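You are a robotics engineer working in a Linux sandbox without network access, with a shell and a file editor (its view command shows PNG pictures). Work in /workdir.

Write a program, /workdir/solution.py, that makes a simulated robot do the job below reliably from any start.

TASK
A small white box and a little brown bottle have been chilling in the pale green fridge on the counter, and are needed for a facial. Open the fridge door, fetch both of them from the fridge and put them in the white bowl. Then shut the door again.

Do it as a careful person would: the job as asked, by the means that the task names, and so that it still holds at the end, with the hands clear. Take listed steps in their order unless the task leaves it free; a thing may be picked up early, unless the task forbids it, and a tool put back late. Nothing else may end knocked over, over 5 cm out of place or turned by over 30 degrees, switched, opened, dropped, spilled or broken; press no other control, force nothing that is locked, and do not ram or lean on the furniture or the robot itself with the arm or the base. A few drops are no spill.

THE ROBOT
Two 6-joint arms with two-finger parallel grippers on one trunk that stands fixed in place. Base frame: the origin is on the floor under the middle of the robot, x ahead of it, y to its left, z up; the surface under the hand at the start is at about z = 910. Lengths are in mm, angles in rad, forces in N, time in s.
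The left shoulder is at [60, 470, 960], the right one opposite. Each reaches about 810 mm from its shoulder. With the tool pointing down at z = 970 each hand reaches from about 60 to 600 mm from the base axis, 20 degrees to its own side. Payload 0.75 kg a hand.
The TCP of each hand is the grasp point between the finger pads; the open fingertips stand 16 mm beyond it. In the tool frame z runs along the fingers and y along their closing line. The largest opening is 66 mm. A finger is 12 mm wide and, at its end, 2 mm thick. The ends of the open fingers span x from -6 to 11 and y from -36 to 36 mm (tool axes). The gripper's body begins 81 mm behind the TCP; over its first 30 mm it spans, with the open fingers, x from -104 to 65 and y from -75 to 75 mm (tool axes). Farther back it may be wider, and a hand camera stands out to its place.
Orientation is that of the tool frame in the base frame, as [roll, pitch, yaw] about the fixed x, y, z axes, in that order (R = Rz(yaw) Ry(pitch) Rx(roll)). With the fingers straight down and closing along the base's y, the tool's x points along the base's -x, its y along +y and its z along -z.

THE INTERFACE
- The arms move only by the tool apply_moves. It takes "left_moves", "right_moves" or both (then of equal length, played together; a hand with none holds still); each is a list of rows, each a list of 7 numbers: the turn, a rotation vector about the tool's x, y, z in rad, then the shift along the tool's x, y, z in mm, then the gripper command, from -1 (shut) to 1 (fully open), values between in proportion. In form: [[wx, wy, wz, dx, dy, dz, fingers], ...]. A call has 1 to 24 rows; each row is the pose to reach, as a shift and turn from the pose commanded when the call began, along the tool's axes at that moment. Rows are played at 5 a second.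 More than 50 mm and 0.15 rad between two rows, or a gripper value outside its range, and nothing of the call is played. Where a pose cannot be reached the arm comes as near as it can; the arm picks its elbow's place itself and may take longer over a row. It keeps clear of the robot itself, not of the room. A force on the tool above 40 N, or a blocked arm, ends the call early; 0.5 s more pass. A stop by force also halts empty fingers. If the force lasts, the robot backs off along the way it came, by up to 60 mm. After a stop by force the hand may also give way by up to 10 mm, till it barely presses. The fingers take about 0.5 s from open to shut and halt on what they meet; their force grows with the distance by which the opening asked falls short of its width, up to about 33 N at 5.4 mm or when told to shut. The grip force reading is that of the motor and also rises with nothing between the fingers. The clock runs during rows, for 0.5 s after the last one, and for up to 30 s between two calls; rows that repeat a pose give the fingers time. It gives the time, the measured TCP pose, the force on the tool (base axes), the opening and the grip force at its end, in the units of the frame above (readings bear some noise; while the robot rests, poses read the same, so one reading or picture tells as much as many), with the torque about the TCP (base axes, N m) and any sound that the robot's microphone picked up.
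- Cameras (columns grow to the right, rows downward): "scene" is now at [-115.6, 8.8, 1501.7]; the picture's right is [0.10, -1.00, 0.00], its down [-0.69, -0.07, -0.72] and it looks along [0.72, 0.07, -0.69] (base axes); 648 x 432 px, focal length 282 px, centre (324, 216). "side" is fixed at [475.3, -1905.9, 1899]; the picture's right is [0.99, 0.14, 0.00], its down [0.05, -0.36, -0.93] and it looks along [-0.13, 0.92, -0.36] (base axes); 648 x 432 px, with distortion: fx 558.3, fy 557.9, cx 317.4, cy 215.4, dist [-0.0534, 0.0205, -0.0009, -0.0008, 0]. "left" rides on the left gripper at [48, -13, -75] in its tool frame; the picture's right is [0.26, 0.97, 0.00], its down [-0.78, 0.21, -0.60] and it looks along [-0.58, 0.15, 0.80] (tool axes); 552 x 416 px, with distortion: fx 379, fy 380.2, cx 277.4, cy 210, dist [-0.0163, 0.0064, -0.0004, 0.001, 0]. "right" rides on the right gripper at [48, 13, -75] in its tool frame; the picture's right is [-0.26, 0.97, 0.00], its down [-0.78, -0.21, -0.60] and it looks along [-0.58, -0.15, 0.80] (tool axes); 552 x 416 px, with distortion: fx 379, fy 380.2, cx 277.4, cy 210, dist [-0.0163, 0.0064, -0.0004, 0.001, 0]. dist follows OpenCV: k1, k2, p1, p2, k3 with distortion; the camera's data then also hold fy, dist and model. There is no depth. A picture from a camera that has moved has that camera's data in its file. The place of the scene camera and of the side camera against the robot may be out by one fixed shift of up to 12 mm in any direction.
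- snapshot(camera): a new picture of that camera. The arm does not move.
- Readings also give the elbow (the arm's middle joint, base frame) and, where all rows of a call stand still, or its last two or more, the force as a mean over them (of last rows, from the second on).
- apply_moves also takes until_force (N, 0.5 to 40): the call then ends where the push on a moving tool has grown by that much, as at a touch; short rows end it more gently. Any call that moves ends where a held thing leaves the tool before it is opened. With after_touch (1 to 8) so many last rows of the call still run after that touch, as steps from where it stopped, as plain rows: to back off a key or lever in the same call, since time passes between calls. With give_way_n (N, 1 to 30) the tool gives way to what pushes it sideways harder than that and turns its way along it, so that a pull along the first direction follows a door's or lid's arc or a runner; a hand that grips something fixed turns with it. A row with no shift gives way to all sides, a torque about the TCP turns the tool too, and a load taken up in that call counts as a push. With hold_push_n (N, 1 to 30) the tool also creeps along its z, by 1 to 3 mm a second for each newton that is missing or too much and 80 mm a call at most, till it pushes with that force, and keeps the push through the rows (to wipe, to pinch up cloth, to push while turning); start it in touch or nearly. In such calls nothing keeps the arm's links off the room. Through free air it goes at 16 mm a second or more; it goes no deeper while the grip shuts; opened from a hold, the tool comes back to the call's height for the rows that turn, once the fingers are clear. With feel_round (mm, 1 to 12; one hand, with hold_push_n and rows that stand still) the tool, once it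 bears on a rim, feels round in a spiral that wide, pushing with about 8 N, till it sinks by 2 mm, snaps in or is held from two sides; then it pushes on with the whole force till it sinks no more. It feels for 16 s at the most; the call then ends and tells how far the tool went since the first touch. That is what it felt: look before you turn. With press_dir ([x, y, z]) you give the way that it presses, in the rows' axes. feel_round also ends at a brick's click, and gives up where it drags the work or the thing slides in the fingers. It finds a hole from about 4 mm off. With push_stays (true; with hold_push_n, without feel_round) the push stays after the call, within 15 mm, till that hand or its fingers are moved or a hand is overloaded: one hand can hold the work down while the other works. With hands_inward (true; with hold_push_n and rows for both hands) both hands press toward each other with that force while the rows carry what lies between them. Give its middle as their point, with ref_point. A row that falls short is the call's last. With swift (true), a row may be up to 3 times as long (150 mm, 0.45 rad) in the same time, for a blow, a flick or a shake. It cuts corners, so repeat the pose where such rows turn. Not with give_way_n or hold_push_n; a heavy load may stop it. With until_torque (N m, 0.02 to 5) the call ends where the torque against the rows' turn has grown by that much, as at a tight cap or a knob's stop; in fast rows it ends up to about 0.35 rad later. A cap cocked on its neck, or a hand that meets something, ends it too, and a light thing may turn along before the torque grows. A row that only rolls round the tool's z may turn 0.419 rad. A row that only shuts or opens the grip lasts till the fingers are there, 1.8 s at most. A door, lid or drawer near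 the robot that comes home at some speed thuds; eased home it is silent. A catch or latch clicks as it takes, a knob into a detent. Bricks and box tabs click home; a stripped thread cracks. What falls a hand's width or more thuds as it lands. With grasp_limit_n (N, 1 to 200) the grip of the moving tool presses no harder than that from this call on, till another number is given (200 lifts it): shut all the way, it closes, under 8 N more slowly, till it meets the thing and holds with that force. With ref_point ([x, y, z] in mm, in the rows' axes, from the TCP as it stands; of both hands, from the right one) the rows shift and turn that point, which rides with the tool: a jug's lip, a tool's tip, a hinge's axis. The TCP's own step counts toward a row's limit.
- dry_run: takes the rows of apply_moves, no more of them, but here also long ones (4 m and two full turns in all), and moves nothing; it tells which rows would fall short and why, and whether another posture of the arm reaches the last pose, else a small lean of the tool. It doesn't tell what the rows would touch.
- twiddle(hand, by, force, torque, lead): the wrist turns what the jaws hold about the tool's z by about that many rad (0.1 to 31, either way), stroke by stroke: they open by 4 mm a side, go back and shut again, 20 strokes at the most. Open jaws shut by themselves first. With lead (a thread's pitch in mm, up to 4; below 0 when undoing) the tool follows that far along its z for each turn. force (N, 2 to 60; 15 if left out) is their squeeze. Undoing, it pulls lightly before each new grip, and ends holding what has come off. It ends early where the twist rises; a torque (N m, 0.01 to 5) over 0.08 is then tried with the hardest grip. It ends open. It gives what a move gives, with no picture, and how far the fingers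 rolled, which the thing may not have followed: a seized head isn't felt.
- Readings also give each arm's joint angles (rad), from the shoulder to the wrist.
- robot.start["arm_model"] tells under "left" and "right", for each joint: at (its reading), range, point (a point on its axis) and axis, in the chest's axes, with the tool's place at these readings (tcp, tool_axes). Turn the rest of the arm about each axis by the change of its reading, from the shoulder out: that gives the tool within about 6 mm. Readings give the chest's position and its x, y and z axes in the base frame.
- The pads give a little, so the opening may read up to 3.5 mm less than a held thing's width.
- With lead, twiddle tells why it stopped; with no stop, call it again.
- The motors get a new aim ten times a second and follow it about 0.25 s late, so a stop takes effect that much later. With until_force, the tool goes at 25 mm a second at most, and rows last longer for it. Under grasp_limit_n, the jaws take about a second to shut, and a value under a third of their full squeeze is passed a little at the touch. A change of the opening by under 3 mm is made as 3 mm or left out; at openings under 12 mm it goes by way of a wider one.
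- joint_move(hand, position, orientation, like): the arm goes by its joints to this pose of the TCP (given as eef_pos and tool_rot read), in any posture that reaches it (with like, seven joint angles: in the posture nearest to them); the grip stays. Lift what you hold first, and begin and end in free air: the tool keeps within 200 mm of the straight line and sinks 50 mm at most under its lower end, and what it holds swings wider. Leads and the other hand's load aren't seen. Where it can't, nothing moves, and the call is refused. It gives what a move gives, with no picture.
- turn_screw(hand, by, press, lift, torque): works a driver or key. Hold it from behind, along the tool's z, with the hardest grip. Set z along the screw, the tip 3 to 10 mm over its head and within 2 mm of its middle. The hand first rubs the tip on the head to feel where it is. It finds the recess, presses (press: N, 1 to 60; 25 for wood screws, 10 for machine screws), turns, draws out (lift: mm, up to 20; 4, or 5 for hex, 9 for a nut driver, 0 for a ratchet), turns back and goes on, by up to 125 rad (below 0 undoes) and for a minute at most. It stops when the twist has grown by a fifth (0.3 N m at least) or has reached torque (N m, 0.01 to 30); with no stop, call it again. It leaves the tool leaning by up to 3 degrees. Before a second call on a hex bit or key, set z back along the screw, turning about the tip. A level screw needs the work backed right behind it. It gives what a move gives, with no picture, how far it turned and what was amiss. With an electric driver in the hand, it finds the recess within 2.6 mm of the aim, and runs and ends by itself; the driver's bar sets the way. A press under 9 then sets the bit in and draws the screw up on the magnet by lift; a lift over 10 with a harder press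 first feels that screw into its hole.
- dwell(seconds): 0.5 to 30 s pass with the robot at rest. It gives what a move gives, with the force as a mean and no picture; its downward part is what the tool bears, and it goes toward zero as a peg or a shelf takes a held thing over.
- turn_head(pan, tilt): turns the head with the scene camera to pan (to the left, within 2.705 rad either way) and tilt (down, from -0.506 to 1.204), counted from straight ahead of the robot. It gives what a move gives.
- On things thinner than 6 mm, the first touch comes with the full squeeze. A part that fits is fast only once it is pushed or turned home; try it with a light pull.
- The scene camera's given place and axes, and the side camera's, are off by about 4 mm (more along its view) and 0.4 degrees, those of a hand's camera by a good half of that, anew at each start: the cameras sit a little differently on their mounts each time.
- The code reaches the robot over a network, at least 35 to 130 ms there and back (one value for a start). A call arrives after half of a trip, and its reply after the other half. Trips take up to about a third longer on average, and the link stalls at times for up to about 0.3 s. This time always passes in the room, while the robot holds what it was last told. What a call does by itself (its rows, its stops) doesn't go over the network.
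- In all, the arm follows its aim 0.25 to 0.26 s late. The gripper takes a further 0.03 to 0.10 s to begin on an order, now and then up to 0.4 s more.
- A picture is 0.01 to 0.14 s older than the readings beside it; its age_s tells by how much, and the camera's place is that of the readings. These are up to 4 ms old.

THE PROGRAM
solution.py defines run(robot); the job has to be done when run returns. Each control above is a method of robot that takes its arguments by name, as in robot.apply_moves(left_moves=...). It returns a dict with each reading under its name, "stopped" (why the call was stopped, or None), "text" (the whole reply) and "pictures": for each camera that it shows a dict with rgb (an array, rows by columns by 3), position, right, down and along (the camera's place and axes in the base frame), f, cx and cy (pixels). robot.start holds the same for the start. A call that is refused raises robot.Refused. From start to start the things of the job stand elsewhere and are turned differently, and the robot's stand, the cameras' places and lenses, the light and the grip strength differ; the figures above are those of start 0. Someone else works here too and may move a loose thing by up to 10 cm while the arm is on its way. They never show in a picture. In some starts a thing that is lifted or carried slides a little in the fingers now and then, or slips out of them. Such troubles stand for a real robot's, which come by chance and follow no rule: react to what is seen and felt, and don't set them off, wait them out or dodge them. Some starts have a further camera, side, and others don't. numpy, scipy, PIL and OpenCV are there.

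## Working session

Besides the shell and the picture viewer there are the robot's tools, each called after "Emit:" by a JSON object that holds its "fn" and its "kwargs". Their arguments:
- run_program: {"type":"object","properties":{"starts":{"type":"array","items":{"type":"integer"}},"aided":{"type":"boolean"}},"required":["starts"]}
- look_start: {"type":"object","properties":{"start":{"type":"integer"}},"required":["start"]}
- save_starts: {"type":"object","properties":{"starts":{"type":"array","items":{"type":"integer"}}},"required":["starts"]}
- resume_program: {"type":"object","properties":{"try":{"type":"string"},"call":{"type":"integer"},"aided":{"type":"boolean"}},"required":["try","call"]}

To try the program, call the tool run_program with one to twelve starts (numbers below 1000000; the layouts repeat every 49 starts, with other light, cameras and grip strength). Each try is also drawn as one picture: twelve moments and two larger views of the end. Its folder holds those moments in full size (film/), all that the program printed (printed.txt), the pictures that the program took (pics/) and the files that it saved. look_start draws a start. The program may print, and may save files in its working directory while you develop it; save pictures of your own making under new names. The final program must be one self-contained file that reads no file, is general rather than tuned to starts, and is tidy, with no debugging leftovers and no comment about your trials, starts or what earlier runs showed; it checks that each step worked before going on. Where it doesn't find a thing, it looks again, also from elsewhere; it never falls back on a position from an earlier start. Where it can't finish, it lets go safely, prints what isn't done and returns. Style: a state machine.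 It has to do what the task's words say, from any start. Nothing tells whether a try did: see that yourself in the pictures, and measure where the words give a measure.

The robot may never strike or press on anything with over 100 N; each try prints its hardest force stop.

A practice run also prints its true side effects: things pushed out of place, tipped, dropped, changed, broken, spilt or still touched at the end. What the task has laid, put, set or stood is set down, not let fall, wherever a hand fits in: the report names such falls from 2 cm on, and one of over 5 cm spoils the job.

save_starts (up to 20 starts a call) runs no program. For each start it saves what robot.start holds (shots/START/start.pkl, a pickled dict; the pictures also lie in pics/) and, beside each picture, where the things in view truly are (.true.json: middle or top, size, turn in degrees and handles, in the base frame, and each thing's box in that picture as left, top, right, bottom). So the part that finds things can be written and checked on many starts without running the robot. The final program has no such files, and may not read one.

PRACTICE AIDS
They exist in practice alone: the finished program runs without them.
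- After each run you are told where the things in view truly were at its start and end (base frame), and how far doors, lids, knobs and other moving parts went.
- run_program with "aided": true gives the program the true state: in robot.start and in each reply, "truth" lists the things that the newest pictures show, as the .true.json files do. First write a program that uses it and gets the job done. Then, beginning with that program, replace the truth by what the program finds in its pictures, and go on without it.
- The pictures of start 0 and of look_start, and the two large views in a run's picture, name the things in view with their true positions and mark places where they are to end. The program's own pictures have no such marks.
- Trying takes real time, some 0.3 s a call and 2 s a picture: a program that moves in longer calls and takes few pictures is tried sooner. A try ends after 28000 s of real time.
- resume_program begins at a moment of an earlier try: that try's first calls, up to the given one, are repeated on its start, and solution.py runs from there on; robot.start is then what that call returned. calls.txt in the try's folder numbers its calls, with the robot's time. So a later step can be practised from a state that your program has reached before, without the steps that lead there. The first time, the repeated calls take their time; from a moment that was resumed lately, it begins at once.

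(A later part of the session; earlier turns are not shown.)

```bash
cd /workdir && ls && wc -l src/* && cat mk.sh && cat src/a_head.py
```

```text
cam.py
e1.py
e2.py
e3.py
e4.py
ed.py
kin.py
lg.py
lib0.py
lib1.py
m.png
m2.png
mk.sh
mont.py
pics
pk.py
rep.py
runs
sh.py
shots
solution.py
src
src_014
src_015
src_019
src_023
start0
summ.py
t1.py
t10.py
t11.py
t12.py
t13.py
t14.py
t15.py
t16.py
t17.py
t18.py
t19.py
t2.py
t20.py
t21.py
t22.py
t23.py
t24.py
t25.py
t26.py
t27.py
t28.py
t29.py
t3.py
t4.py
t5.py
t6.py
t7.py
t8.py
t9.py
tv.py
vis.py
x1.py
x2.py
x3.py
x4.py
x5.py
   74 src/a_head.py
  257 src/b_vision.py
  170 src/c_arm.py
  786 src/d_job.py
   44 src/z_dev.py
 1331 total
cat src/a_head.py src/b_vision.py src/c_arm.py src/d_job.py src/z_dev.py > solution.py
"""Fetch the bottle and the box from the little fridge, stand them in the bowl, shut the door.

The head camera finds things roughly; each hand then finds them again with its own camera,
because a hand truly lies some way from where its motors say it is. Lengths are in mm and
angles in degrees.
"""
import copy
from collections import Counter

import cv2
import numpy as np
from scipy.ndimage import gaussian_filter1d
from scipy.spatial.transform import Rotation


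# ---------------------------------------------------------------- geometry

def vec(*values):
    return np.array(values, float)


def unit(v):
    return v / np.linalg.norm(v)


def flat(v):
    return vec(v[0], v[1], 0)


def turn(axis, degrees):
    return Rotation.from_rotvec(np.asarray(axis, float) * np.radians(degrees)).as_matrix()


def spin(degrees):
    return turn(UP, degrees)


def bearing(v):
    return np.degrees(np.arctan2(v[1], v[0]))


def tool(heading, pitch, roll=0):
    """Tool axes for fingers that point along a heading and down from level by pitch."""
    return spin(heading) @ turn((0, 1, 0), 90 + pitch) @ spin(roll)


def span(half, step):
    """Steps from -half to half, zero among them."""
    return step * np.arange(-(half // step), half // step + 1)


def grid(*axes):
    return np.stack(np.meshgrid(*axes, indexing='ij'), -1).reshape(-1, len(axes)).astype(float)


def cuboid(low, high):
    return grid(*zip(low, high))


def rounded(low, high, radius):
    ways = np.array([unit(w) for w in grid(*[(-1, 0, 1)] * 3) if w.any()])
    corners = cuboid(np.add(low, radius), np.subtract(high, radius))
    return (corners[:, None] + radius * ways).reshape(-1, 3)


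def lathe(profile, sides=24):
    a = np.linspace(0, 2 * np.pi, sides, endpoint=False)
    return np.concatenate([np.c_[r * np.cos(a), r * np.sin(a), np.full(sides, z)] for r, z in profile])


UP = vec(0, 0, 1)
LEVEL = np.eye(3)
COUNTER = 910.0
```

```bash
cd /workdir && cat src/c_arm.py
```

```text
# ---------------------------------------------------------------- arms

UPPER_ARM, FOREARM, HAND = np.hypot(60, 300), 300.0, 200.0
CRANK = np.arctan2(60, 300)
FULL_STRETCH = 604.0
WIDE = 66.0
SAG = vec(0, 0, 4)
CAMERA, SIGHT = vec(48, -13, -75), vec(-0.58, 0.15, 0.8)


class Trouble(Exception):
    """A step did not work; the text tells how."""


class Arm:
    """One arm. Its poses are in its own readings: the head camera's frame plus `shift`.

    `goal` is where the hand should be, and `aim`, which is the goal plus `lead`, is what the motors are told.
    """

    def __init__(self, robot, side):
        self.robot, self.side = robot, side
        self.sign = 1 if side == 'left' else -1
        self.shoulder = vec(60, 470 * self.sign, 960)
        self.home = vec(260, 450 * self.sign, 1200), tool(0, 75)
        self.lead, self.shift, self.opening = SAG, vec(0, 0, 0), WIDE
        self.heard_click = False
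        self.read(robot.start)
        self.stay()

    def read(self, reply):
        self.pos = np.array(reply[self.side + '_eef_pos'], float)
        self.rot = Rotation.from_euler('xyz', reply[self.side + '_tool_rot']).as_matrix()
        self.force = np.array(reply[self.side + '_contact_force'], float)
        self.elbow = np.array(reply[self.side + '_elbow'], float)
        self.angles = np.array(reply[self.side + '_joint angles'], float)
        self.width = reply[self.side + '_grip_width']
        self.stopped = reply.get('stopped')
        self.heard_click |= any('heard' in line and 'click' in line for line in reply.get('text', '').splitlines())

    def stay(self):
        """After a stop the robot aims at where the hand is."""
        self.aim, self.goal, self.goal_rot = self.pos.copy(), self.pos - self.lead, self.rot.copy()

    def links(self):
        """Convex lumps that the arm stays within."""
        ends = ((self.shoulder, 100), (self.elbow, 80), (self.pos - self.rot[:, 2] * HAND, 70),
                (self.pos - self.rot[:, 2] * 90, 130), (self.pos, 60))
        balls = [rounded(middle - radius, middle + radius, radius) for middle, radius in ends]
        return [np.r_[a, b] for a, b in zip(balls, balls[1:])]

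    def wrist(self, pos, rot):
        return pos - rot[:, 2] * HAND - self.shoulder

    def stretch(self, pos, rot):
        return np.linalg.norm(self.wrist(pos, rot))

    def joints(self, pos, rot):
        """Joint angles (rad) with the elbow up and the wrist bent the usual way."""
        w = self.wrist(pos, rot)
        bend = np.arccos(np.clip((w @ w - UPPER_ARM ** 2 - FOREARM ** 2) / (2 * UPPER_ARM * FOREARM), -1, 1))
        lean = np.arctan2(np.hypot(w[0], w[1]), w[2]) - np.arctan2(FOREARM * np.sin(bend), UPPER_ARM + FOREARM * np.cos(bend))
        m = (spin(bearing(w)) @ turn((0, 1, 0), np.degrees(lean + bend))).T @ rot
        s = -self.sign
        return vec(s * np.radians(bearing(w)), lean - CRANK, 0, bend + CRANK, s * np.arctan2(m[1, 2], m[0, 2]),
                   np.arccos(np.clip(m[2, 2], -1, 1)), s * np.arctan2(m[2, 1], -m[2, 0]))

    def pose_at(self, q):
        """The inverse of `joints`."""
        s = -self.sign
        upper, lower = (Rotation.from_euler('ZY', (s * q[0], lean)) for lean in (q[1] + CRANK, q[1] + q[3]))
        rot = (lower * Rotation.from_euler('ZYZ', (s * q[4], q[5], s * q[6]))).as_matrix()
        return self.shoulder + upper.apply(UP * UPPER_ARM) + lower.apply(UP * FOREARM) + rot[:, 2] * HAND, rot

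    def leeway(self, pos, rot):
        """How far the pose is from the ends of the arm's reach and joints, and from a straight wrist, roughly in mm."""
        q = self.joints(pos, rot)
        return min(0.6 * (600 - self.stretch(pos, rot)), 60 * (q[5] - 0.3), 60 * (2.15 - q[5]), 120 * (3.02 - abs(q[6])))

    def within_reach(self, pos, rot):
        w = self.wrist(pos, rot)
        return pos - unit(w) * max(0, np.linalg.norm(w) - FULL_STRETCH)

    def swivelled(self, pos, rot, degrees):
        """The pose after a turn of the whole arm about its shoulder."""
        return self.shoulder + spin(degrees) @ (pos - self.shoulder), spin(degrees) @ rot

    def try_follow(self, poses, step=30, opening=None, rest=0, **options):
        """Go through the poses in straight lines. False if the robot stopped on the way."""
        if opening is not None:
            self.opening = min(opening, WIDE)
        path, pos0, rot0 = [], self.aim, self.goal_rot
        for pos, rot in poses:
            pos = self.within_reach(pos + self.lead, rot)
            swing = Rotation.from_matrix(rot0.T @ rot).as_rotvec()
            n = int(max(np.linalg.norm(pos - pos0) / step, np.linalg.norm(swing) / 0.12)) + 1
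            path += [(pos0 + (pos - pos0) * f, rot0 @ Rotation.from_rotvec(swing * f).as_matrix())
                     for f in np.arange(1, n + 1) / n]
            pos0, rot0 = pos, rot
        path += path[-1:] * rest
        self.goal = np.array(poses[-1][0], float)
        while path:
            part, path = path[:24], path[24:]
            axes = self.goal_rot.T
            rows = [[*Rotation.from_matrix(axes @ rot).as_rotvec().tolist(), *(axes @ (pos - self.aim)).tolist(),
                     float(self.opening / WIDE * 2 - 1)] for pos, rot in part]
            self.read(self.robot.apply_moves(**{self.side + '_moves': rows}, **options))
            if self.stopped:
                self.stay()
                return False
            self.aim, self.goal_rot = part[-1]
        return True

    def follow(self, poses, **options):
        if not self.try_follow(poses, **options):
            raise Trouble(f'the {self.side} arm was stopped: {self.stopped}')

    def move(self, pos, rot=None, **options):
        self.follow([(pos, self.goal_rot if rot is None else rot)], **options)

    def settle(self, tolerance=2.5, tries=2):
        """In free air, aim past the goal by as much as the soft joints fall short of it."""
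        for _ in range(tries):
            miss = self.within_reach(self.goal, self.goal_rot) - self.pos
            if np.linalg.norm(miss) < tolerance:
                break
            self.lead = np.clip(self.lead + 0.8 * miss, (-9, -9, -8), (9, 9, 18))
            self.try_follow([(self.goal, self.goal_rot)], rest=1)

    def relax(self):
        """Stop pushing sideways."""
        self.lead = UP * self.lead[2]
        self.try_follow([(flat(self.pos) + UP * self.goal[2], self.goal_rot)], step=12, rest=1)

    def grip(self, opening, **options):
        self.try_follow([(self.goal, self.goal_rot)], opening=opening, rest=1, **options)

    def travel(self, pos, rot, **options):
        """Go to a pose through free air; by the joints where the wrist has far to turn."""
        self.lead = SAG
        if np.abs(self.joints(pos, rot) - self.angles)[4:].max() < 1.2:
            self.move(pos, rot, step=45, **options)
        if np.linalg.norm(self.pos - pos) > 35 or np.trace(self.rot.T @ rot) < 2.9:
            try:
                self.joint_move(pos, rot)
            except self.robot.Refused:
                self.follow([self.pose_at(q) for q in np.linspace(self.joints(self.pos, self.rot), self.joints(pos, rot), 12)], step=45)

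    def joint_move(self, pos, rot):
        self.read(self.robot.joint_move(hand=self.side, position=(pos + self.lead).tolist(), like=self.joints(pos, rot).tolist(),
                                        orientation=Rotation.from_matrix(rot).as_euler('xyz').tolist()))
        if self.stopped:
            self.stay()
            raise Trouble(f'the {self.side} arm was stopped: {self.stopped}')
        self.aim, self.goal, self.goal_rot = pos + self.lead, pos.copy(), rot

    def park(self):
        self.travel(*self.home, opening=WIDE)

    def vantage(self, target, rot, distance):
        """Where the hand has to be for its camera to face the target from that far."""
        return target - rot @ ((CAMERA + SIGHT * distance) * (1, self.sign, 1))

    def look(self, past_fingers=True):
        view = View(self.robot.snapshot(camera=self.side)['pictures'][self.side])
        if past_fingers:
            view.hide_fingers(self.pos, self.rot, self.width)
        return view
```

```bash
cd /workdir && cat src/b_vision.py
```

```text
class Pose:
    def __init__(self, pos, rot=LEVEL):
        self.pos, self.rot = np.array(pos, float), rot

    def at(self, points):
        return self.pos + np.asarray(points, float) @ self.rot.T

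    def local(self, points):
        return (np.asarray(points, float) - self.pos) @ self.rot

    def moved(self, by):
        return Pose(self.pos + by, self.rot)

    @property
    def yaw(self):
        return bearing(self.rot[:, 0])

    @property
    def lean(self):
        return np.degrees(np.arccos(np.clip(self.rot[2, 2], -1, 1)))


# ---------------------------------------------------------------- what the things look like
# A model is a list of convex parts, each with the colour map in which it stands out. The fridge
# and the bowl have their origin at their foot, the door at its hinge, the rest in their middle.

HINGE = vec(-170, -132, 0)
BAR = vec(-28, 242, 155)
DOOR_SWEEP = 268.5
FRIDGE_FLOOR, COUNTER_EDGE = 48.0, -370.0
SHUT_FRIDGE = [('mint', rounded((-170, -135, 15), (140, 135, 310), 10))]
CABINET = [('mint', rounded((-144, -135, 15), (136, 135, 310), 10)),
           ('shade', cuboid((-143, -110, 62), (-142, 110, 294)))]
DOOR = [('mint', rounded((0, -3, 15), (26, 267, 310), 10))]
HANDLE = [('steel', lathe([(2, -55), (4, -53), (4.9, -50), (4.9, 50), (4, 53), (2, 55)], 16)),
          ('mint', DOOR[0][1] - BAR)]

BOWL_RADIUS, BOWL_HEIGHT, BOWL_FLOOR = 70.0, 56.0, 7.0
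BOWL = [('pale', lathe([(70, 56), (70, 54), (63, 30), (52, 12), (42, 1)], 36))]
RIM = [('pale', BOWL[0][1] - UP * BOWL_HEIGHT)]

ARCH = [(-16, 12.5 * np.cos(a), 18 + 12.5 * np.sin(a)) for a in np.linspace(0, np.pi, 13)]
LABEL = np.array(ARCH + [(-16, -12.5, -16), (-16, 12.5, -16)])
CARTON = cuboid((-16, -17.5, -52.5), (16, 17.5, 52.5))
LID = cuboid((-16, -17.5, 52), (16, 17.5, 52.5))
FLASK = lathe([(14.5, -46.5), (14.5, 2.5), (8.4, 27.5), (4, 46.5)])
BOTTLE = [('amber', lathe([(14.5, -1.5), (14.5, 2.5), (13.3, 7.5), (10.8, 11.2), (8, 13)])),
          ('gold', lathe([(8.4, 13), (8.4, 27.5)])),
          ('black', lathe([(5.2, 28), (5.2, 43.5), (3, 46.5)]))]


def door_pose(fridge, angle):
    return Pose(fridge.at(HINGE), fridge.rot @ spin(angle))


# ---------------------------------------------------------------- vision

class View:
    """A picture with its camera, and colour maps that hardly depend on brightness and colour cast."""

    def __init__(self, picture):
        self.pos = np.array(picture['position'], float)
        u, _, vt = np.linalg.svd(np.array([picture['right'], picture['down'], picture['along']], float))
        self.axes = u @ vt
        self.focal = vec(picture['f'], picture.get('fy') or picture['f'])
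        self.centre = vec(picture['cx'], picture['cy'])
        self.dist = np.zeros(5) if picture.get('dist') is None else np.array(picture['dist'], float)
        rgb = np.asarray(picture['rgb'], np.float32)
        self.hidden = np.zeros(rgb.shape[:2], np.uint8)
        self.colour = np.log(cv2.GaussianBlur(rgb, (0, 0), 0.6) + 12)
        r, g, b = np.moveaxis(self.colour, -1, 0)
        light = (r + g + b) / 3
        bright = light >= np.percentile(light, 60)
        light, cool, red = (m - np.median(m[bright]) for m in (light, b - r, r - g))
        green = -red - 0.25 * cool
        self.maps = {'mint': np.clip(green, -0.06, 0.1) * 10 + np.clip(cool, -0.3, 0.15) * 2,
                     'shade': np.clip(-light, -0.1, 0.8) * 2.5,
                     'steel': -np.clip(green, -0.1, 0.1) * 7 - np.clip(cool, -0.5, 0.15) * 1.5 + np.clip(-light - 0.15, 0, 0.6),
                     'pale': np.clip(cool, -0.4, 0.3) * 4,
                     'paper': np.clip(light, -1.5, 0.1) * 1.2 + np.clip(cool, -0.4, 0.3) * 3,
                     'blue': np.clip(cool, 0, 0.6) * 2.2,
                     'amber': np.clip(red, 0, 0.6) * 1.6 + np.clip(-light, 0, 1.2) * 0.4,
                     'gold': np.clip(-cool - 1.6 * red, 0, 0.6) * 2,
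                     'black': np.clip(-light - np.clip(-cool, 0, 2), 0, 1.6) * 1.2,
                     'white': light * 2.5 + np.clip(red, -0.1, 0.06) * 8}

    def project(self, points):
        q = (np.asarray(points, float) - self.pos) @ self.axes.T
        n = q[..., :2] / np.maximum(q[..., 2:], 5)
        r2 = np.minimum((n ** 2).sum(-1, keepdims=True), 2)
        return n * (1 + r2 * (self.dist[0] + r2 * self.dist[1])) * self.focal + self.centre - 0.5

    def ray(self, pixel):
        n = (np.asarray(pixel, float) + 0.5 - self.centre) / self.focal
        n = n / (1 + (n @ n) * (self.dist[0] + (n @ n) * self.dist[1]))
        return unit(np.append(n, 1) @ self.axes)

    def silhouette(self, points, margin=0):
        mask = np.zeros_like(self.hidden)
        hull = cv2.convexHull(np.clip(self.project(points), -5000, 5000).astype(np.int32))
        cv2.fillConvexPoly(mask, hull, 1)
        return cv2.polylines(mask, [hull], True, 1, 2 * margin + 1)

    def hide(self, points, margin=3):
        self.hidden |= self.silhouette(points, margin)

    def hide_fingers(self, pos, rot, width):
        edges_of_finger = ((8, 0, 17), (8, 3, 17), (25, 0, -30), (20, 22, -34), (27, 0, -52), (24, 28, -52))
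        for side in (-1, 1):
            self.hide(Pose(pos, rot).at([(a * x, side * (width / 2 + 1 + y), z) for x, y, z in edges_of_finger for a in (-1, 1)]))

    def hide_black(self, points):
        """Hide what is large and black within the outline of these points."""
        dark = (self.maps['black'] > 0.6) * self.silhouette(points)
        self.hidden |= cv2.dilate(cv2.morphologyEx(dark, cv2.MORPH_OPEN, np.ones((5, 5), np.uint8)), np.ones((9, 9), np.uint8))

    def hide_unchanged(self, earlier):
        change = cv2.GaussianBlur(self.colour - earlier.colour, (0, 0), 1.0)
        change = np.abs(change - np.median(change, axis=(0, 1))).max(2) > 0.14
        self.hidden |= 1 - cv2.dilate(change.astype(np.uint8), np.ones((9, 9), np.uint8))

    def copy(self):
        twin = copy.copy(self)
        twin.hidden = self.hidden.copy()
        return twin

    def shows(self, points):
        columns, rows = np.rint(self.project(points)).astype(int).T
        height, width = self.hidden.shape
        return np.pad(self.hidden, 1, constant_values=1)[np.clip(rows, -1, height) + 1, np.clip(columns, -1, width) + 1] == 0


def sample(image, pixels, outside=0):
    uv = np.asarray(pixels, np.float32)
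    return cv2.remap(image, uv[..., 0], uv[..., 1], cv2.INTER_LINEAR, borderMode=cv2.BORDER_CONSTANT, borderValue=outside)


def outline(view, part, pose, spacing=3.0):
    """Points of a convex part along its outline in the picture, with the outline's outward normals."""
    uv = view.project(pose.at(part)).astype(np.float32)
    i = cv2.convexHull(uv, returnPoints=False)[:, 0]
    j = np.roll(i, -1)
    edge = uv[j] - uv[i]
    length = np.linalg.norm(edge, axis=1) + 1e-9
    ends = np.r_[0, np.cumsum(length)]
    n = int(np.clip(ends[-1] / spacing, 12, 1000 / spacing))
    along = (np.arange(n) + 0.5) * ends[-1] / n
    k = np.searchsorted(ends, along) - 1
    f = ((along - ends[k]) / length[k])[:, None]
    return part[i[k]] * (1 - f) + part[j[k]] * f, np.c_[edge[k, 1], -edge[k, 0]] / length[k, None]


def search(view, model, spots, turns=(LEVEL,), gap=2.5, spacing=8.0):
    """The pose among these whose outlines have the most contrast, and that contrast."""
    best, score = None, -np.inf
    maps = {name: np.where(view.hidden > 0, np.nan, cv2.GaussianBlur(view.maps[name], (0, 0), gap / 2)).astype(np.float32)
            for name, _ in model}
    tiles = (spots - spots.min(0)) // 130 @ (1, 100, 10000)
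    for some in (spots[tiles == tile] for tile in np.unique(tiles)):
        for rot in turns:
            total = 0
            for name, part in model:
                points, normals = outline(view, part, Pose(some.mean(0), rot), spacing)
                uv = view.project(some[:, None] + points @ rot.T)
                step = sample(maps[name], uv - gap * normals, np.nan) - sample(maps[name], uv + gap * normals, np.nan)
                seen = np.isfinite(step)
                total = total + np.where(seen, np.clip(step, -0.4, 0.7), 0).sum(1) / (0.6 * seen.sum(1) + 0.4 * len(points)) / len(model)
            if total.max() > score:
                best, score = Pose(some[total.argmax()], rot), total.max()
    return best, score


def edges(view, model, pose, reach):
    """For points on the model's outlines: normal, nearest edge in the picture, its strength, and whether it is in view."""
    found = []
    offsets = np.arange(-reach - 1.5, reach + 1.6, 0.5)
    for name, part in model:
        points, normals = outline(view, part, pose)
        uv = view.project(pose.at(points))
        lines = uv[:, None] + offsets[:, None] * normals[:, None]
        covered = sample(view.hidden, lines, 1)
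        slope = -5 * gaussian_filter1d(sample(view.maps[name], lines), 1.6, axis=1, order=1, mode='nearest')
        slope[cv2.dilate(covered, np.ones((1, 7), np.uint8)) > 0] = 0
        k = np.clip((slope * np.exp(-0.5 * (offsets / reach) ** 2)).argmax(1), 1, len(offsets) - 2)
        a, b, c = (slope[np.arange(len(k)), k + d] for d in (-1, 0, 1))
        peak = offsets[k] + 0.5 * np.clip(0.5 * (a - c) / np.minimum(a - 2 * b + c, -1e-6), -1, 1)
        seen = covered[:, len(offsets) // 2] == 0
        found.append((points, normals, uv + peak[:, None] * normals, np.clip(b / 0.35, 0, 1) * seen, seen))
    return [np.concatenate(column) for column in zip(*found)]


def fit(view, model, guess, slack, twist, reaches=(9, 6, 4, 3, 2.5)):
    """Pull the model's outlines onto the picture's edges. Gives the pose and the share of the outline that agrees.

    slack (mm) and twist (degrees) tell how far the pose may plausibly be from the guess, along and about x, y and z.
    """
    spread = np.r_[slack, np.radians(twist)]
    change = np.zeros(6)

    def changed(x):
        return Pose(guess.pos + x[:3], Rotation.from_rotvec(x[3:]).as_matrix() @ guess.rot)

    def misses(x):
        return ((view.project(changed(x).at(points)) - targets) * normals).sum(1)

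    for reach in reaches:
        points, normals, targets, strength, seen = edges(view, model, changed(change), reach)
        for _ in range(3):
            miss = misses(change)
            slopes = np.stack([(misses(change + step) - miss) / step.sum() for step in np.diag([0.1] * 3 + [1e-3] * 3)], 1)
            weight = strength / (1 + (miss / max(0.8, reach / 3)) ** 2) / max(1.5, reach / 3) ** 2
            change = change - np.linalg.solve(slopes.T @ (weight[:, None] * slopes) + np.diag(spread ** -2),
                                              slopes.T @ (weight * miss) + change / spread ** 2)
    agrees = (strength > 0.4) & (abs(misses(change)) < 1.5)
    return changed(change), agrees.sum() / max(seen.sum(), 0.5 * len(seen))


def find_on_counter(view, model, guess, reach, twist):
    """Find a large thing that stands on the counter, within reach and twist of where it is expected."""
    for step, turn_step in ((7, 5), (3, 2)):
        spots = guess.pos + grid(span(reach, step), span(reach, step), [0])
        guess, score = search(view, model, spots, [spin(a) @ guess.rot for a in span(twist, turn_step)], spacing=6)
        reach, twist = min(reach, 12), min(twist, 4)
    pose, share = fit(view, model, guess, (12, 12, 0.7), (0.2, 0.2, 3 if twist else 0.1), (5, 4, 3, 2.5))
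    return Pose(flat(pose.pos) + UP * COUNTER, spin(pose.yaw)), share, score


def find_handle(view, guess, depth, reach):
    ahead = unit(flat(guess.pos - view.pos))
    spots = guess.pos + grid(span(depth, 8), span(reach, 2), span(35, 5)) @ np.array([ahead, np.cross(UP, ahead), UP])
    rough, _ = search(view, HANDLE, spots, [turn(ahead, a) @ guess.rot for a in span(9, 3)], gap=4)
    return fit(view, HANDLE, rough, (10, 10, 10), (3, 3, 3))


def best_fit(view, model, spots, turns, gap, slack, twist):
    """Search and fit with each of the turns in order, till one agrees well."""
    best, share = None, -1
    for rot in turns:
        rough, _ = search(view, model, spots, [rot], gap, 2 * gap)
        pose, agreement = fit(view, model, rough, (slack,) * 3, twist, (1.6 * gap, 1.2 * gap, gap, 4, 3, 2.5))
        if agreement > share:
            best, share = pose, agreement
        if share > 0.85:
            break
    return best, share


def find_near(view, model, guess, reach, headings=(0,), twist=0.1):
    """Find a small thing in a hand camera's picture, within reach of where it is expected. The hand may be askew."""
    sight = guess.pos - view.pos
    ahead = unit(sight)
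    step = np.linalg.norm(sight) / 75
    offsets = grid(span(reach * 2 / 3, 10), span(reach, step), span(reach, step))
    across = unit(np.cross(view.axes[1], ahead))
    spots = guess.pos + offsets @ np.array([ahead, across, np.cross(ahead, across)])
    tilts = [LEVEL] + [turn(spin(a)[:, 0], 7) for a in range(0, 360, 60)]
    return best_fit(view, model, spots, [tilt @ spin(a) @ guess.rot for tilt in tilts for a in headings], 5, 10, (5, 5, twist))
```

```bash
cd /workdir && sed -n 1,400p src/d_job.py
```

```text
# ---------------------------------------------------------------- room for the hand

FRIDGE_BLOCKS = [((-140, 110, 0), (140, 135, 310)), ((-140, -135, 0), (140, -110, 310)),
                 ((-140, -135, 0), (140, 135, FRIDGE_FLOOR)), ((-140, -135, 285), (140, 135, 310)),
                 ((-130, -110, 186), (140, 110, 194)), ((110, -135, 0), (140, 135, 310))]
HAND_BODY = np.concatenate([grid((-20, 20), span(75, 15), (-81, -96, -111)), cuboid((40, -30, -88), (65, 30, -68)),
                            cuboid((-104, -22, -90), (-50, 22, -81)), cuboid((-111, -22, -116), (-75, 22, -96)),
                            lathe([(35, -130), (35, -165), (35, -200)], 8)])


def finger_points(opening):
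    return np.array([(x * a, y * (opening / 2 + b), z) for x in (-1, 1) for y in (-1, 1)
                     for a, b, z in ((6, 2, 16), (14, 9, 0), (21, 16, -16), (28, 22, -32), (25, 28, -60))])


def gap_to_block(points, low, high):
    beyond = np.maximum(np.subtract(low, points), np.subtract(points, high))
    return (np.linalg.norm(np.maximum(beyond, 0), axis=1) + np.minimum(beyond.max(1), 0)).min()


def gap_to_column(points, radius, low, high):
    beyond = np.c_[np.linalg.norm(points[:, :2], axis=1) - radius, np.maximum(low - points[:, 2], points[:, 2] - high)]
    return (np.linalg.norm(np.maximum(beyond, 0), axis=1) + np.minimum(beyond.max(1), 0)).min()


# ---------------------------------------------------------------- the two things to fetch

class Item:
    """A thing to fetch. It is taken near its top, by fingers that lean toward its foot; lying, it may be taken by either end."""

    def __init__(self):
        self.pose = self.way_out = None
        self.inside, self.in_bowl = True, False
        self.false_leads = []

    @property
    def lying(self):
        return self.pose.lean > 45

    @property
    def opening(self):
        return WIDE if self.pose is None or self.lying else self.snug_opening

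    def grip_pose(self, pose, around, lean):
        if self.lying:
            rot = tool(bearing(-pose.rot[:, 2]) + around, 90 - lean)
            return pose.at(UP * self.grip_height * (1 if abs(around) < 90 else -1)) - rot[:, 2] * 5, rot
        rot = pose.rot @ tool(around, lean, 180)
        return pose.at(UP * self.grip_height) + rot[:, 2] * self.depth, rot

    def misfit(self, around):
        """What speaks against coming from this side."""
        if not self.lying:
            return self.misfit_standing(around)
        aslant = abs((around + 90) % 180 - 90)
        return 0.15 * aslant + 100 * (aslant > 30) + self.misfit_head_down * (abs(around) > 90)

    def is_held(self, width):
        return self.widths[0] < width < self.widths[1]

    def untried(self, spots, lying):
        """Those of the spots where it hasn't been sought in vain."""
        for lead in self.false_leads:
            if (lead.lean > 45) == lying:
                spots = spots[np.linalg.norm(spots - lead.pos, axis=1) > 40]
        return spots


class Bottle(Item):
    name, hull, colour, in_hand = 'bottle', FLASK, 'amber', BOTTLE
    radius, half_width, half_height = 15, 14.5, 46.5
    grip_height, depth, snug_opening, squeeze, widths = 20.5, 3, 46, 15, (5, 32)
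    misfit_head_down = 20

    def model(self, inside, lying):
        return BOTTLE

    def headings(self, step):
        return [0]

    def headings_in_hand(self, width, around):
        return [0]

    def misfit_standing(self, around):
        return 0


class Box(Item):
    name, hull, colour, in_hand = 'box', CARTON, 'blue', [('white', LID), ('paper', CARTON), ('blue', LABEL)]
    radius, half_width, half_height = 22, 16.5, 52.5
    grip_height, depth, snug_opening, squeeze, widths = 33.5, 6, WIDE, 8, (26, 51)
    misfit_head_down = 0

    def model(self, inside, lying):
        faces = [('white' if inside else 'pale', CARTON)]
        return faces + [('blue', LABEL)] if inside and not lying else faces

    def headings(self, step):
        return span(48, step)

    def headings_in_hand(self, width, around):
        return [0, 7] if width < 39 else span(16, 8) - around

    def misfit_standing(self, around):
        return 0.05 * abs((around + 45) % 90 - 45)


# ---------------------------------------------------------------- the job

DOOR_OPEN, HANDOVER = 95.0, 28.0
GRIP_ON_BAR = vec(0, 0, -8)
HEAD_POSES = ((0.12, 0.7), (-0.05, 0.62), (0.35, 0.8), (0.12, 0.5))
WAITING = vec(280, 300, 1200), tool(-5, 30, 180)
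LYING = [spin(a) @ turn((0, 1, 0), 90) for a in range(0, 360, 15)]


class Job:
    """The states are the methods from `survey` on; each returns the name of the next one."""

    def __init__(self, robot):
        self.robot = robot
        self.left, self.right = Arm(robot, 'left'), Arm(robot, 'right')
        self.items = [Bottle(), Box()]
        self.item = self.plan = None
        self.fridge = self.bowl = self.before = None
        self.bowl_shift, self.askew = vec(0, 0, 0), LEVEL
        self.angle = 0.0
        self.on_handle = self.on_top = None
        self.fetching, self.door_is_shut = True, False
        self.tries = Counter()

    # -- looking with the head

    def overview(self):
        view = View(self.robot.snapshot(camera='scene')['pictures']['scene'])
        for link in self.left.links() + self.right.links():
            view.hide_black(link)
        return view

    def overviews(self):
        """The usual picture, then others with the head turned elsewhere."""
        yield self.overview()
        for pan, tilt in HEAD_POSES[1:]:
            self.robot.turn_head(pan=pan, tilt=tilt)
            view = self.overview()
            self.robot.turn_head(pan=HEAD_POSES[0][0], tilt=HEAD_POSES[0][1])
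            yield view

    def see_bowl(self, view, reach=130):
        guess = self.bowl or Pose(vec(420, 230, COUNTER))
        bowl, share, score = find_on_counter(view, BOWL, guess, reach, 0)
        log('   see_bowl', bowl.pos, 'q%.2f s%.2f' % (share, score))
        if share > 0.6 and score > 0.3:
            self.bowl = bowl
        return self.bowl is bowl

    def see_cabinet(self, view):
        view = view.copy()
        view.hide(door_pose(self.fridge, self.angle).at(DOOR[0][1]))
        model, enough = (CABINET, 0.33) if self.angle > 50 else (CABINET[:1], 0.55)
        fridge, share, score = find_on_counter(view, model, self.fridge, 50, 20)
        log('   see_cabinet', fridge.pos, round(fridge.yaw, 1), 'q%.2f s%.2f' % (share, score))
        if share > enough:
            self.fridge = fridge
        return self.fridge is fridge

    def see_door(self):
        """Measure the door's angle; the hands have to be away from it."""
        for view in self.overviews():
            door, share, score = find_on_counter(view, DOOR, door_pose(self.fridge, self.angle), 35, 30)
            log('   see_door', door.pos, round(door.yaw, 1), 'q%.2f s%.2f' % (share, score))
            if share > 0.35:
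                self.angle = door.yaw - self.fridge.yaw
                if not self.see_cabinet(view) or self.angle < 50:
                    self.fridge = Pose(door.pos - self.fridge.rot @ HINGE, self.fridge.rot)
                self.angle = door.yaw - self.fridge.yaw
                return
        raise Trouble("I can't see the door")

    def see_in_fridge(self, view, item):
        spots = item.untried(self.fridge.at(grid(np.arange(-132, 80, 4), span(96, 3), [FRIDGE_FLOOR + item.half_height])), False)
        model = item.model(True, False)
        pose, score = search(view, model, spots, [self.fridge.rot], gap=1.5, spacing=2.5)
        log('   see_in_fridge', item.name, pose.pos, 's%.2f' % score)
        item.pose, item.inside = fit(view, model, pose, (5, 5, 0.5), (0.1, 0.1, 0.1), (2, 1.5))[0] if score > 0.22 else None, True

    def see_anywhere(self, view, item, gap, shift=0):
        """Ways in which the item may be standing or lying, on the counter or the fridge's floor: merit, pose, and whether inside."""
        view.hide(self.bowl.at(BOWL[0][1]) + shift, int(gap))
        for other in self.items:
            if other is not item and other.pose:
                view.hide(other.pose.at(other.hull) + shift, int(gap))
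        counter = grid(np.arange(220, 700, 4), np.arange(-320, self.bowl.pos[1] + 160, 4), [COUNTER])
        local = self.fridge.local(counter)
        counter = counter[(np.abs(local[:, :2]) > (150, 145)).any(1) & (local[:, 0] > COUNTER_EDGE - 20) & (local[:, 0] < 0)]
        floor = self.fridge.at(grid(np.arange(-136, 80, 4), span(96, 4), [FRIDGE_FLOOR]))
        leads = []
        for inside, surface in ((False, counter), (True, floor)):
            for lying, height, turns in ((True, item.half_width, LYING), (False, item.half_height, [spin(a) for a in item.headings(15)])):
                spots, model = item.untried(surface + UP * height, lying) + shift, item.model(inside, lying)
                spots = spots[view.shows(spots)]
                if len(spots):
                    pose, score = search(view, model, spots, turns, gap, 2 * gap)
                    share = fit(view, model, pose, (6, 6, 4), (4, 4, 6), (1.5 * gap, gap, max(1.5, gap / 2)))[1]
                    log('   see_anywhere', item.name, inside, lying, len(spots), pose.pos, pose.rot[:, 2], 's%.2f q%.2f' % (score, share))
                    leads.append((min(share, 2 * score) + 0.05 * lying, pose.moved(-shift), inside))
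        return sorted((lead for lead in leads if lead[0] > 0.55), key=lambda lead: -lead[0])

    # -- the door

    def bowl_in_way(self):
        """How far the bowl reaches into the door's sweep."""
        from_hinge = self.fridge.local(self.bowl.pos) - HINGE
        return DOOR_SWEEP + BOWL_RADIUS + 2 - np.hypot(*from_hinge[:2]) if from_hinge[0] < 20 else 0

    def handle(self, angle):
        door = door_pose(self.fridge, angle)
        return Pose(door.at(BAR), door.rot)

    def door_grip(self, arm, angle):
        """The hand's pose on the handle at this angle of the door."""
        pos = self.handle(angle).at(GRIP_ON_BAR) + arm.shift
        if arm is self.left:
            rot = tool(self.fridge.yaw - 8 + 0.7 * angle, 15)
        else:
            shut = self.handle(0).at(GRIP_ON_BAR)
            heading, pitch = next((pair for pair in ((20, 20), (25, 15), (30, 12), (35, 8))
                                   if arm.stretch(shut, tool(*pair)) < 575), (40, 5))
            rot = tool(heading + (85 - heading) * angle / DOOR_OPEN, pitch + (38 - pitch) * min(1, angle / 40))
        return pos - rot[:, 2] * 1, rot

    def door_hand(self, angle):
        """The right hand works the door, but for a nearly shut one that is out of its reach."""
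        pos, rot = self.door_grip(self.right, 0)
        far = self.right.stretch(pos - self.right.shift, rot) > 580
        return self.left if far and angle < HANDOVER - 8 else self.right

    def sight_handle(self, arm):
        """Learn where the handle is in this arm's readings: how far off from a distance, then how far aside from close by."""
        handle = self.handle(self.angle)
        rot = self.door_grip(arm, self.angle)[1]
        ahead, level_view = unit(flat(rot[:, 2])), tool(bearing(rot[:, 2]), 36)
        for back in (230, 200, 170, 140):
            spot = handle.pos + arm.shift - ahead * back + UP * 10
            log('   far look', back, 'leeway %.0f' % arm.leeway(spot, level_view))
            if arm.leeway(spot, level_view) < 0 and back > 140:
                continue
            arm.move(spot, level_view, step=45, opening=WIDE, rest=1)
            seen, share = find_handle(arm.look(), handle.moved(arm.shift), 32, 60)
            log('   handle far', seen.pos - handle.pos, 'q%.2f' % share)
            if share > 0.45:
                arm.shift = flat(seen.pos - handle.pos)
                break
        else:
            raise Trouble("I can't see the handle")
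        for back, reach in ((100, 36), (60, 12)):
            pos, rot = self.door_grip(arm, self.angle)
            arm.move(pos - rot[:, 2] * back, rot, rest=1)
            arm.settle()
            view, guess = arm.look(), handle.moved(arm.shift)
            seen, share = find_handle(view, guess, 0, reach)
            if share > 0.4:
                sight = unit(flat(seen.pos - view.pos))
                arm.shift = arm.shift + flat(seen.pos - guess.pos) - sight * (sight @ (seen.pos - guess.pos))
            log('   handle near', seen.pos - handle.pos, 'q%.2f' % share, 'shift', arm.shift)

    def take_handle(self, arm):
        """Grip the handle, and fit the hand's arc to where the fingers have come to rest."""
        fresh = self.on_handle is not arm
        if not fresh and arm.opening == 0:
            return self.check_handle(arm)
        if fresh:
            self.leave_handle()
            arm.park()
            self.sight_handle(arm)
            pos, rot = self.door_grip(arm, self.angle)
            arm.move(pos - rot[:, 2] * 25, step=20, opening=32, rest=1)
            arm.settle()
            self.on_handle = arm
            arm.move(pos, step=12)
        arm.grip(0, grasp_limit_n=200)
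        self.check_handle(arm)
        axes = self.handle(self.angle).rot
        miss = flat(arm.pos - self.door_grip(arm, self.angle)[0]) @ axes
        if not fresh:
            self.angle -= np.degrees(miss[0] / BAR[1])
        arm.shift, arm.lead = arm.shift + axes @ (miss * (fresh, 1, 0)), UP * arm.lead[2]
        log('   anchor', miss, 'shift', arm.shift, 'angle %.1f' % self.angle)

    def check_handle(self, arm):
        if not 5 < arm.width < 16:
            raise Trouble('the handle is not between the fingers')

    def leave_handle(self):
        arm, self.on_handle = self.on_handle, None
        if arm:
            arm.relax()
            arm.grip(36)
            clear = arm.goal - arm.goal_rot[:, 2] * 90 + UP * 20
            out = flat(clear - arm.shoulder)
            drawn_in = clear - unit(out) * max(0, np.linalg.norm(out) - 470) + UP * 50
            arm.try_follow([(pos, arm.goal_rot) for pos in (arm.goal - arm.goal_rot[:, 2] * 35, clear, drawn_in)], step=20)
            arm.park()

    def soft_way(self, arm):
        """The part of a pull away from the fridge's hold on the counter along which the arm is a soft spring."""
        hold = (self.fridge.pos + self.on_top.pos) / 2 if self.on_top else self.fridge.pos
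        way = unit(np.cross(UP, arm.wrist(arm.pos, arm.rot)))
        return way * (way @ unit(flat(self.handle(0).pos - hold)))

    def draw_steadily(self, arm):
        """Raise the pull on the handle till the door comes.

        The arm is stiff along its length and soft across it, so each of the two parts of the pull is raised in its own way.
        """
        start, out = arm.pos.copy(), -self.fridge.rot[:, 0]
        pos, rot = self.door_grip(arm, self.angle)
        inward = unit(flat(arm.shoulder - pos))
        across = np.cross(inward, UP)
        draw, swivel = 2.0, 0.0
        for k in range(20):
            arm.try_follow([arm.swivelled(pos + inward * draw, rot, swivel)])
            log('   advance %.1f R %.1f T %.1f draw %.1f swivel %.1f' % ((arm.pos - start) @ out, -arm.force @ inward, -arm.force @ across, draw, swivel))
            if (arm.pos - start) @ out > 10 + abs(swivel):
                break
            pull, wish = -arm.force @ inward, min(20 + 1.4 * k, np.sqrt(max(0, 35 ** 2 - (arm.force @ across) ** 2)))
            draw += -1.5 if arm.stopped else np.clip((wish - pull) / (11 if arm is self.right else 6), -1.5, 2.5)
            if pull > wish - 9:
                swivel += 0.45 * self.soft_way(arm) @ across
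        for angle, part in ((4, 0.5), (6, 0.2)):
            arm.try_follow([arm.swivelled(*self.door_grip(arm, angle), swivel * part)], step=8)

    def tug(self, arm):
        """Give the handle a short, brisk pull, which the fridge's own mass resists."""
        pos, rot = self.door_grip(arm, self.angle)
        arm.try_follow([(pos + 24 * unit(flat(self.handle(0).pos - self.fridge.pos)), rot)], step=48)

    def unlatch(self, arm):
        """Pull the door off its catch. False if the fridge would rather slide."""
        start = arm.pos.copy()
        (self.tug if self.tries['catch'] % 2 else self.draw_steadily)(arm)
        self.angle = 8.0
        arm.try_follow([self.door_grip(arm, self.angle)], step=8)
        self.check_handle(arm)
        view, before = self.overview(), self.fridge
        self.see_bowl(view)
        self.see_cabinet(view)
        slid, self.fridge = abs(before.local(self.fridge.pos)[1]), before
        log('   slid %.1f' % slid, 'came %.1f' % ((start - arm.pos) @ self.fridge.rot[:, 0]))
        return (start - arm.pos) @ self.fridge.rot[:, 0] > 25 and slid < 9

    def hold_fridge(self):
        """Lay the left hand's shut fingers on the edge of the fridge's top and bear down a little, so that it stays put."""
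        arm = self.left
        spot = self.fridge.at((-85, 114, 350)) + flat(arm.shift)
        rots = [tool(bearing(spot - arm.shoulder) - 10, pitch) for pitch in (20, 15, 10, 5)]
        rot = next((rot for rot in rots if arm.stretch(spot, rot) < 585), rots[-1])
        arm.park()
        self.on_top = arm
        arm.follow([(spot - flat(rot[:, 2]) * 170 + UP * 25, rot), (spot + UP * 20, rot), (spot, rot)], step=40, opening=0)
        arm.move(spot, rest=19, hold_push_n=16 if self.tries['catch'] else 12, press_dir=(-UP @ rot).tolist(), push_stays=True)
        if arm.pos[2] < COUNTER + 303:
            arm.shift = arm.shift - self.fridge.rot[:, 1] * 20
            raise Trouble('the fingers missed the top of the fridge')

    def release_fridge(self):
        arm, self.on_top = self.on_top, None
        if arm:
            above = arm.goal + UP * 110
            arm.try_follow([(above, arm.goal_rot), (above - flat(arm.goal_rot[:, 2]) * 170, arm.goal_rot)])
            arm.joint_move(*arm.home)

    def swing(self, arm, angle):
        while abs(angle - self.angle) > 0.1:
            end = self.angle + np.clip(angle - self.angle, -32, 32)
            arm.follow([self.door_grip(arm, a) for a in np.linspace(self.angle, end, 9)[1:]], step=25)
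            self.angle = end
            self.check_handle(arm)

    def press_home(self, arm):
        soft = self.soft_way(arm)
        for k in range(13):
            if arm.heard_click:
                break
            pos, rot = self.door_grip(arm, max(4.5 - 1.2 * k, -5))
            arm.try_follow([(pos - soft * 5 * max(0, k - 2), rot)])
        self.angle = 0.0

    # -- the items

    def wanted(self):
        return [item for item in self.items if self.fetching and not item.in_bowl and self.tries[item.name] < 7]

    def holding(self):
        return self.item is not None and self.left.opening == 0 and self.item.is_held(self.left.width)

    def room(self, pos, rot, item):
        """How far the left hand at this pose stays from everything but the item and what it rests on."""
        fingers = Pose(pos, rot).at(finger_points(item.opening))
```

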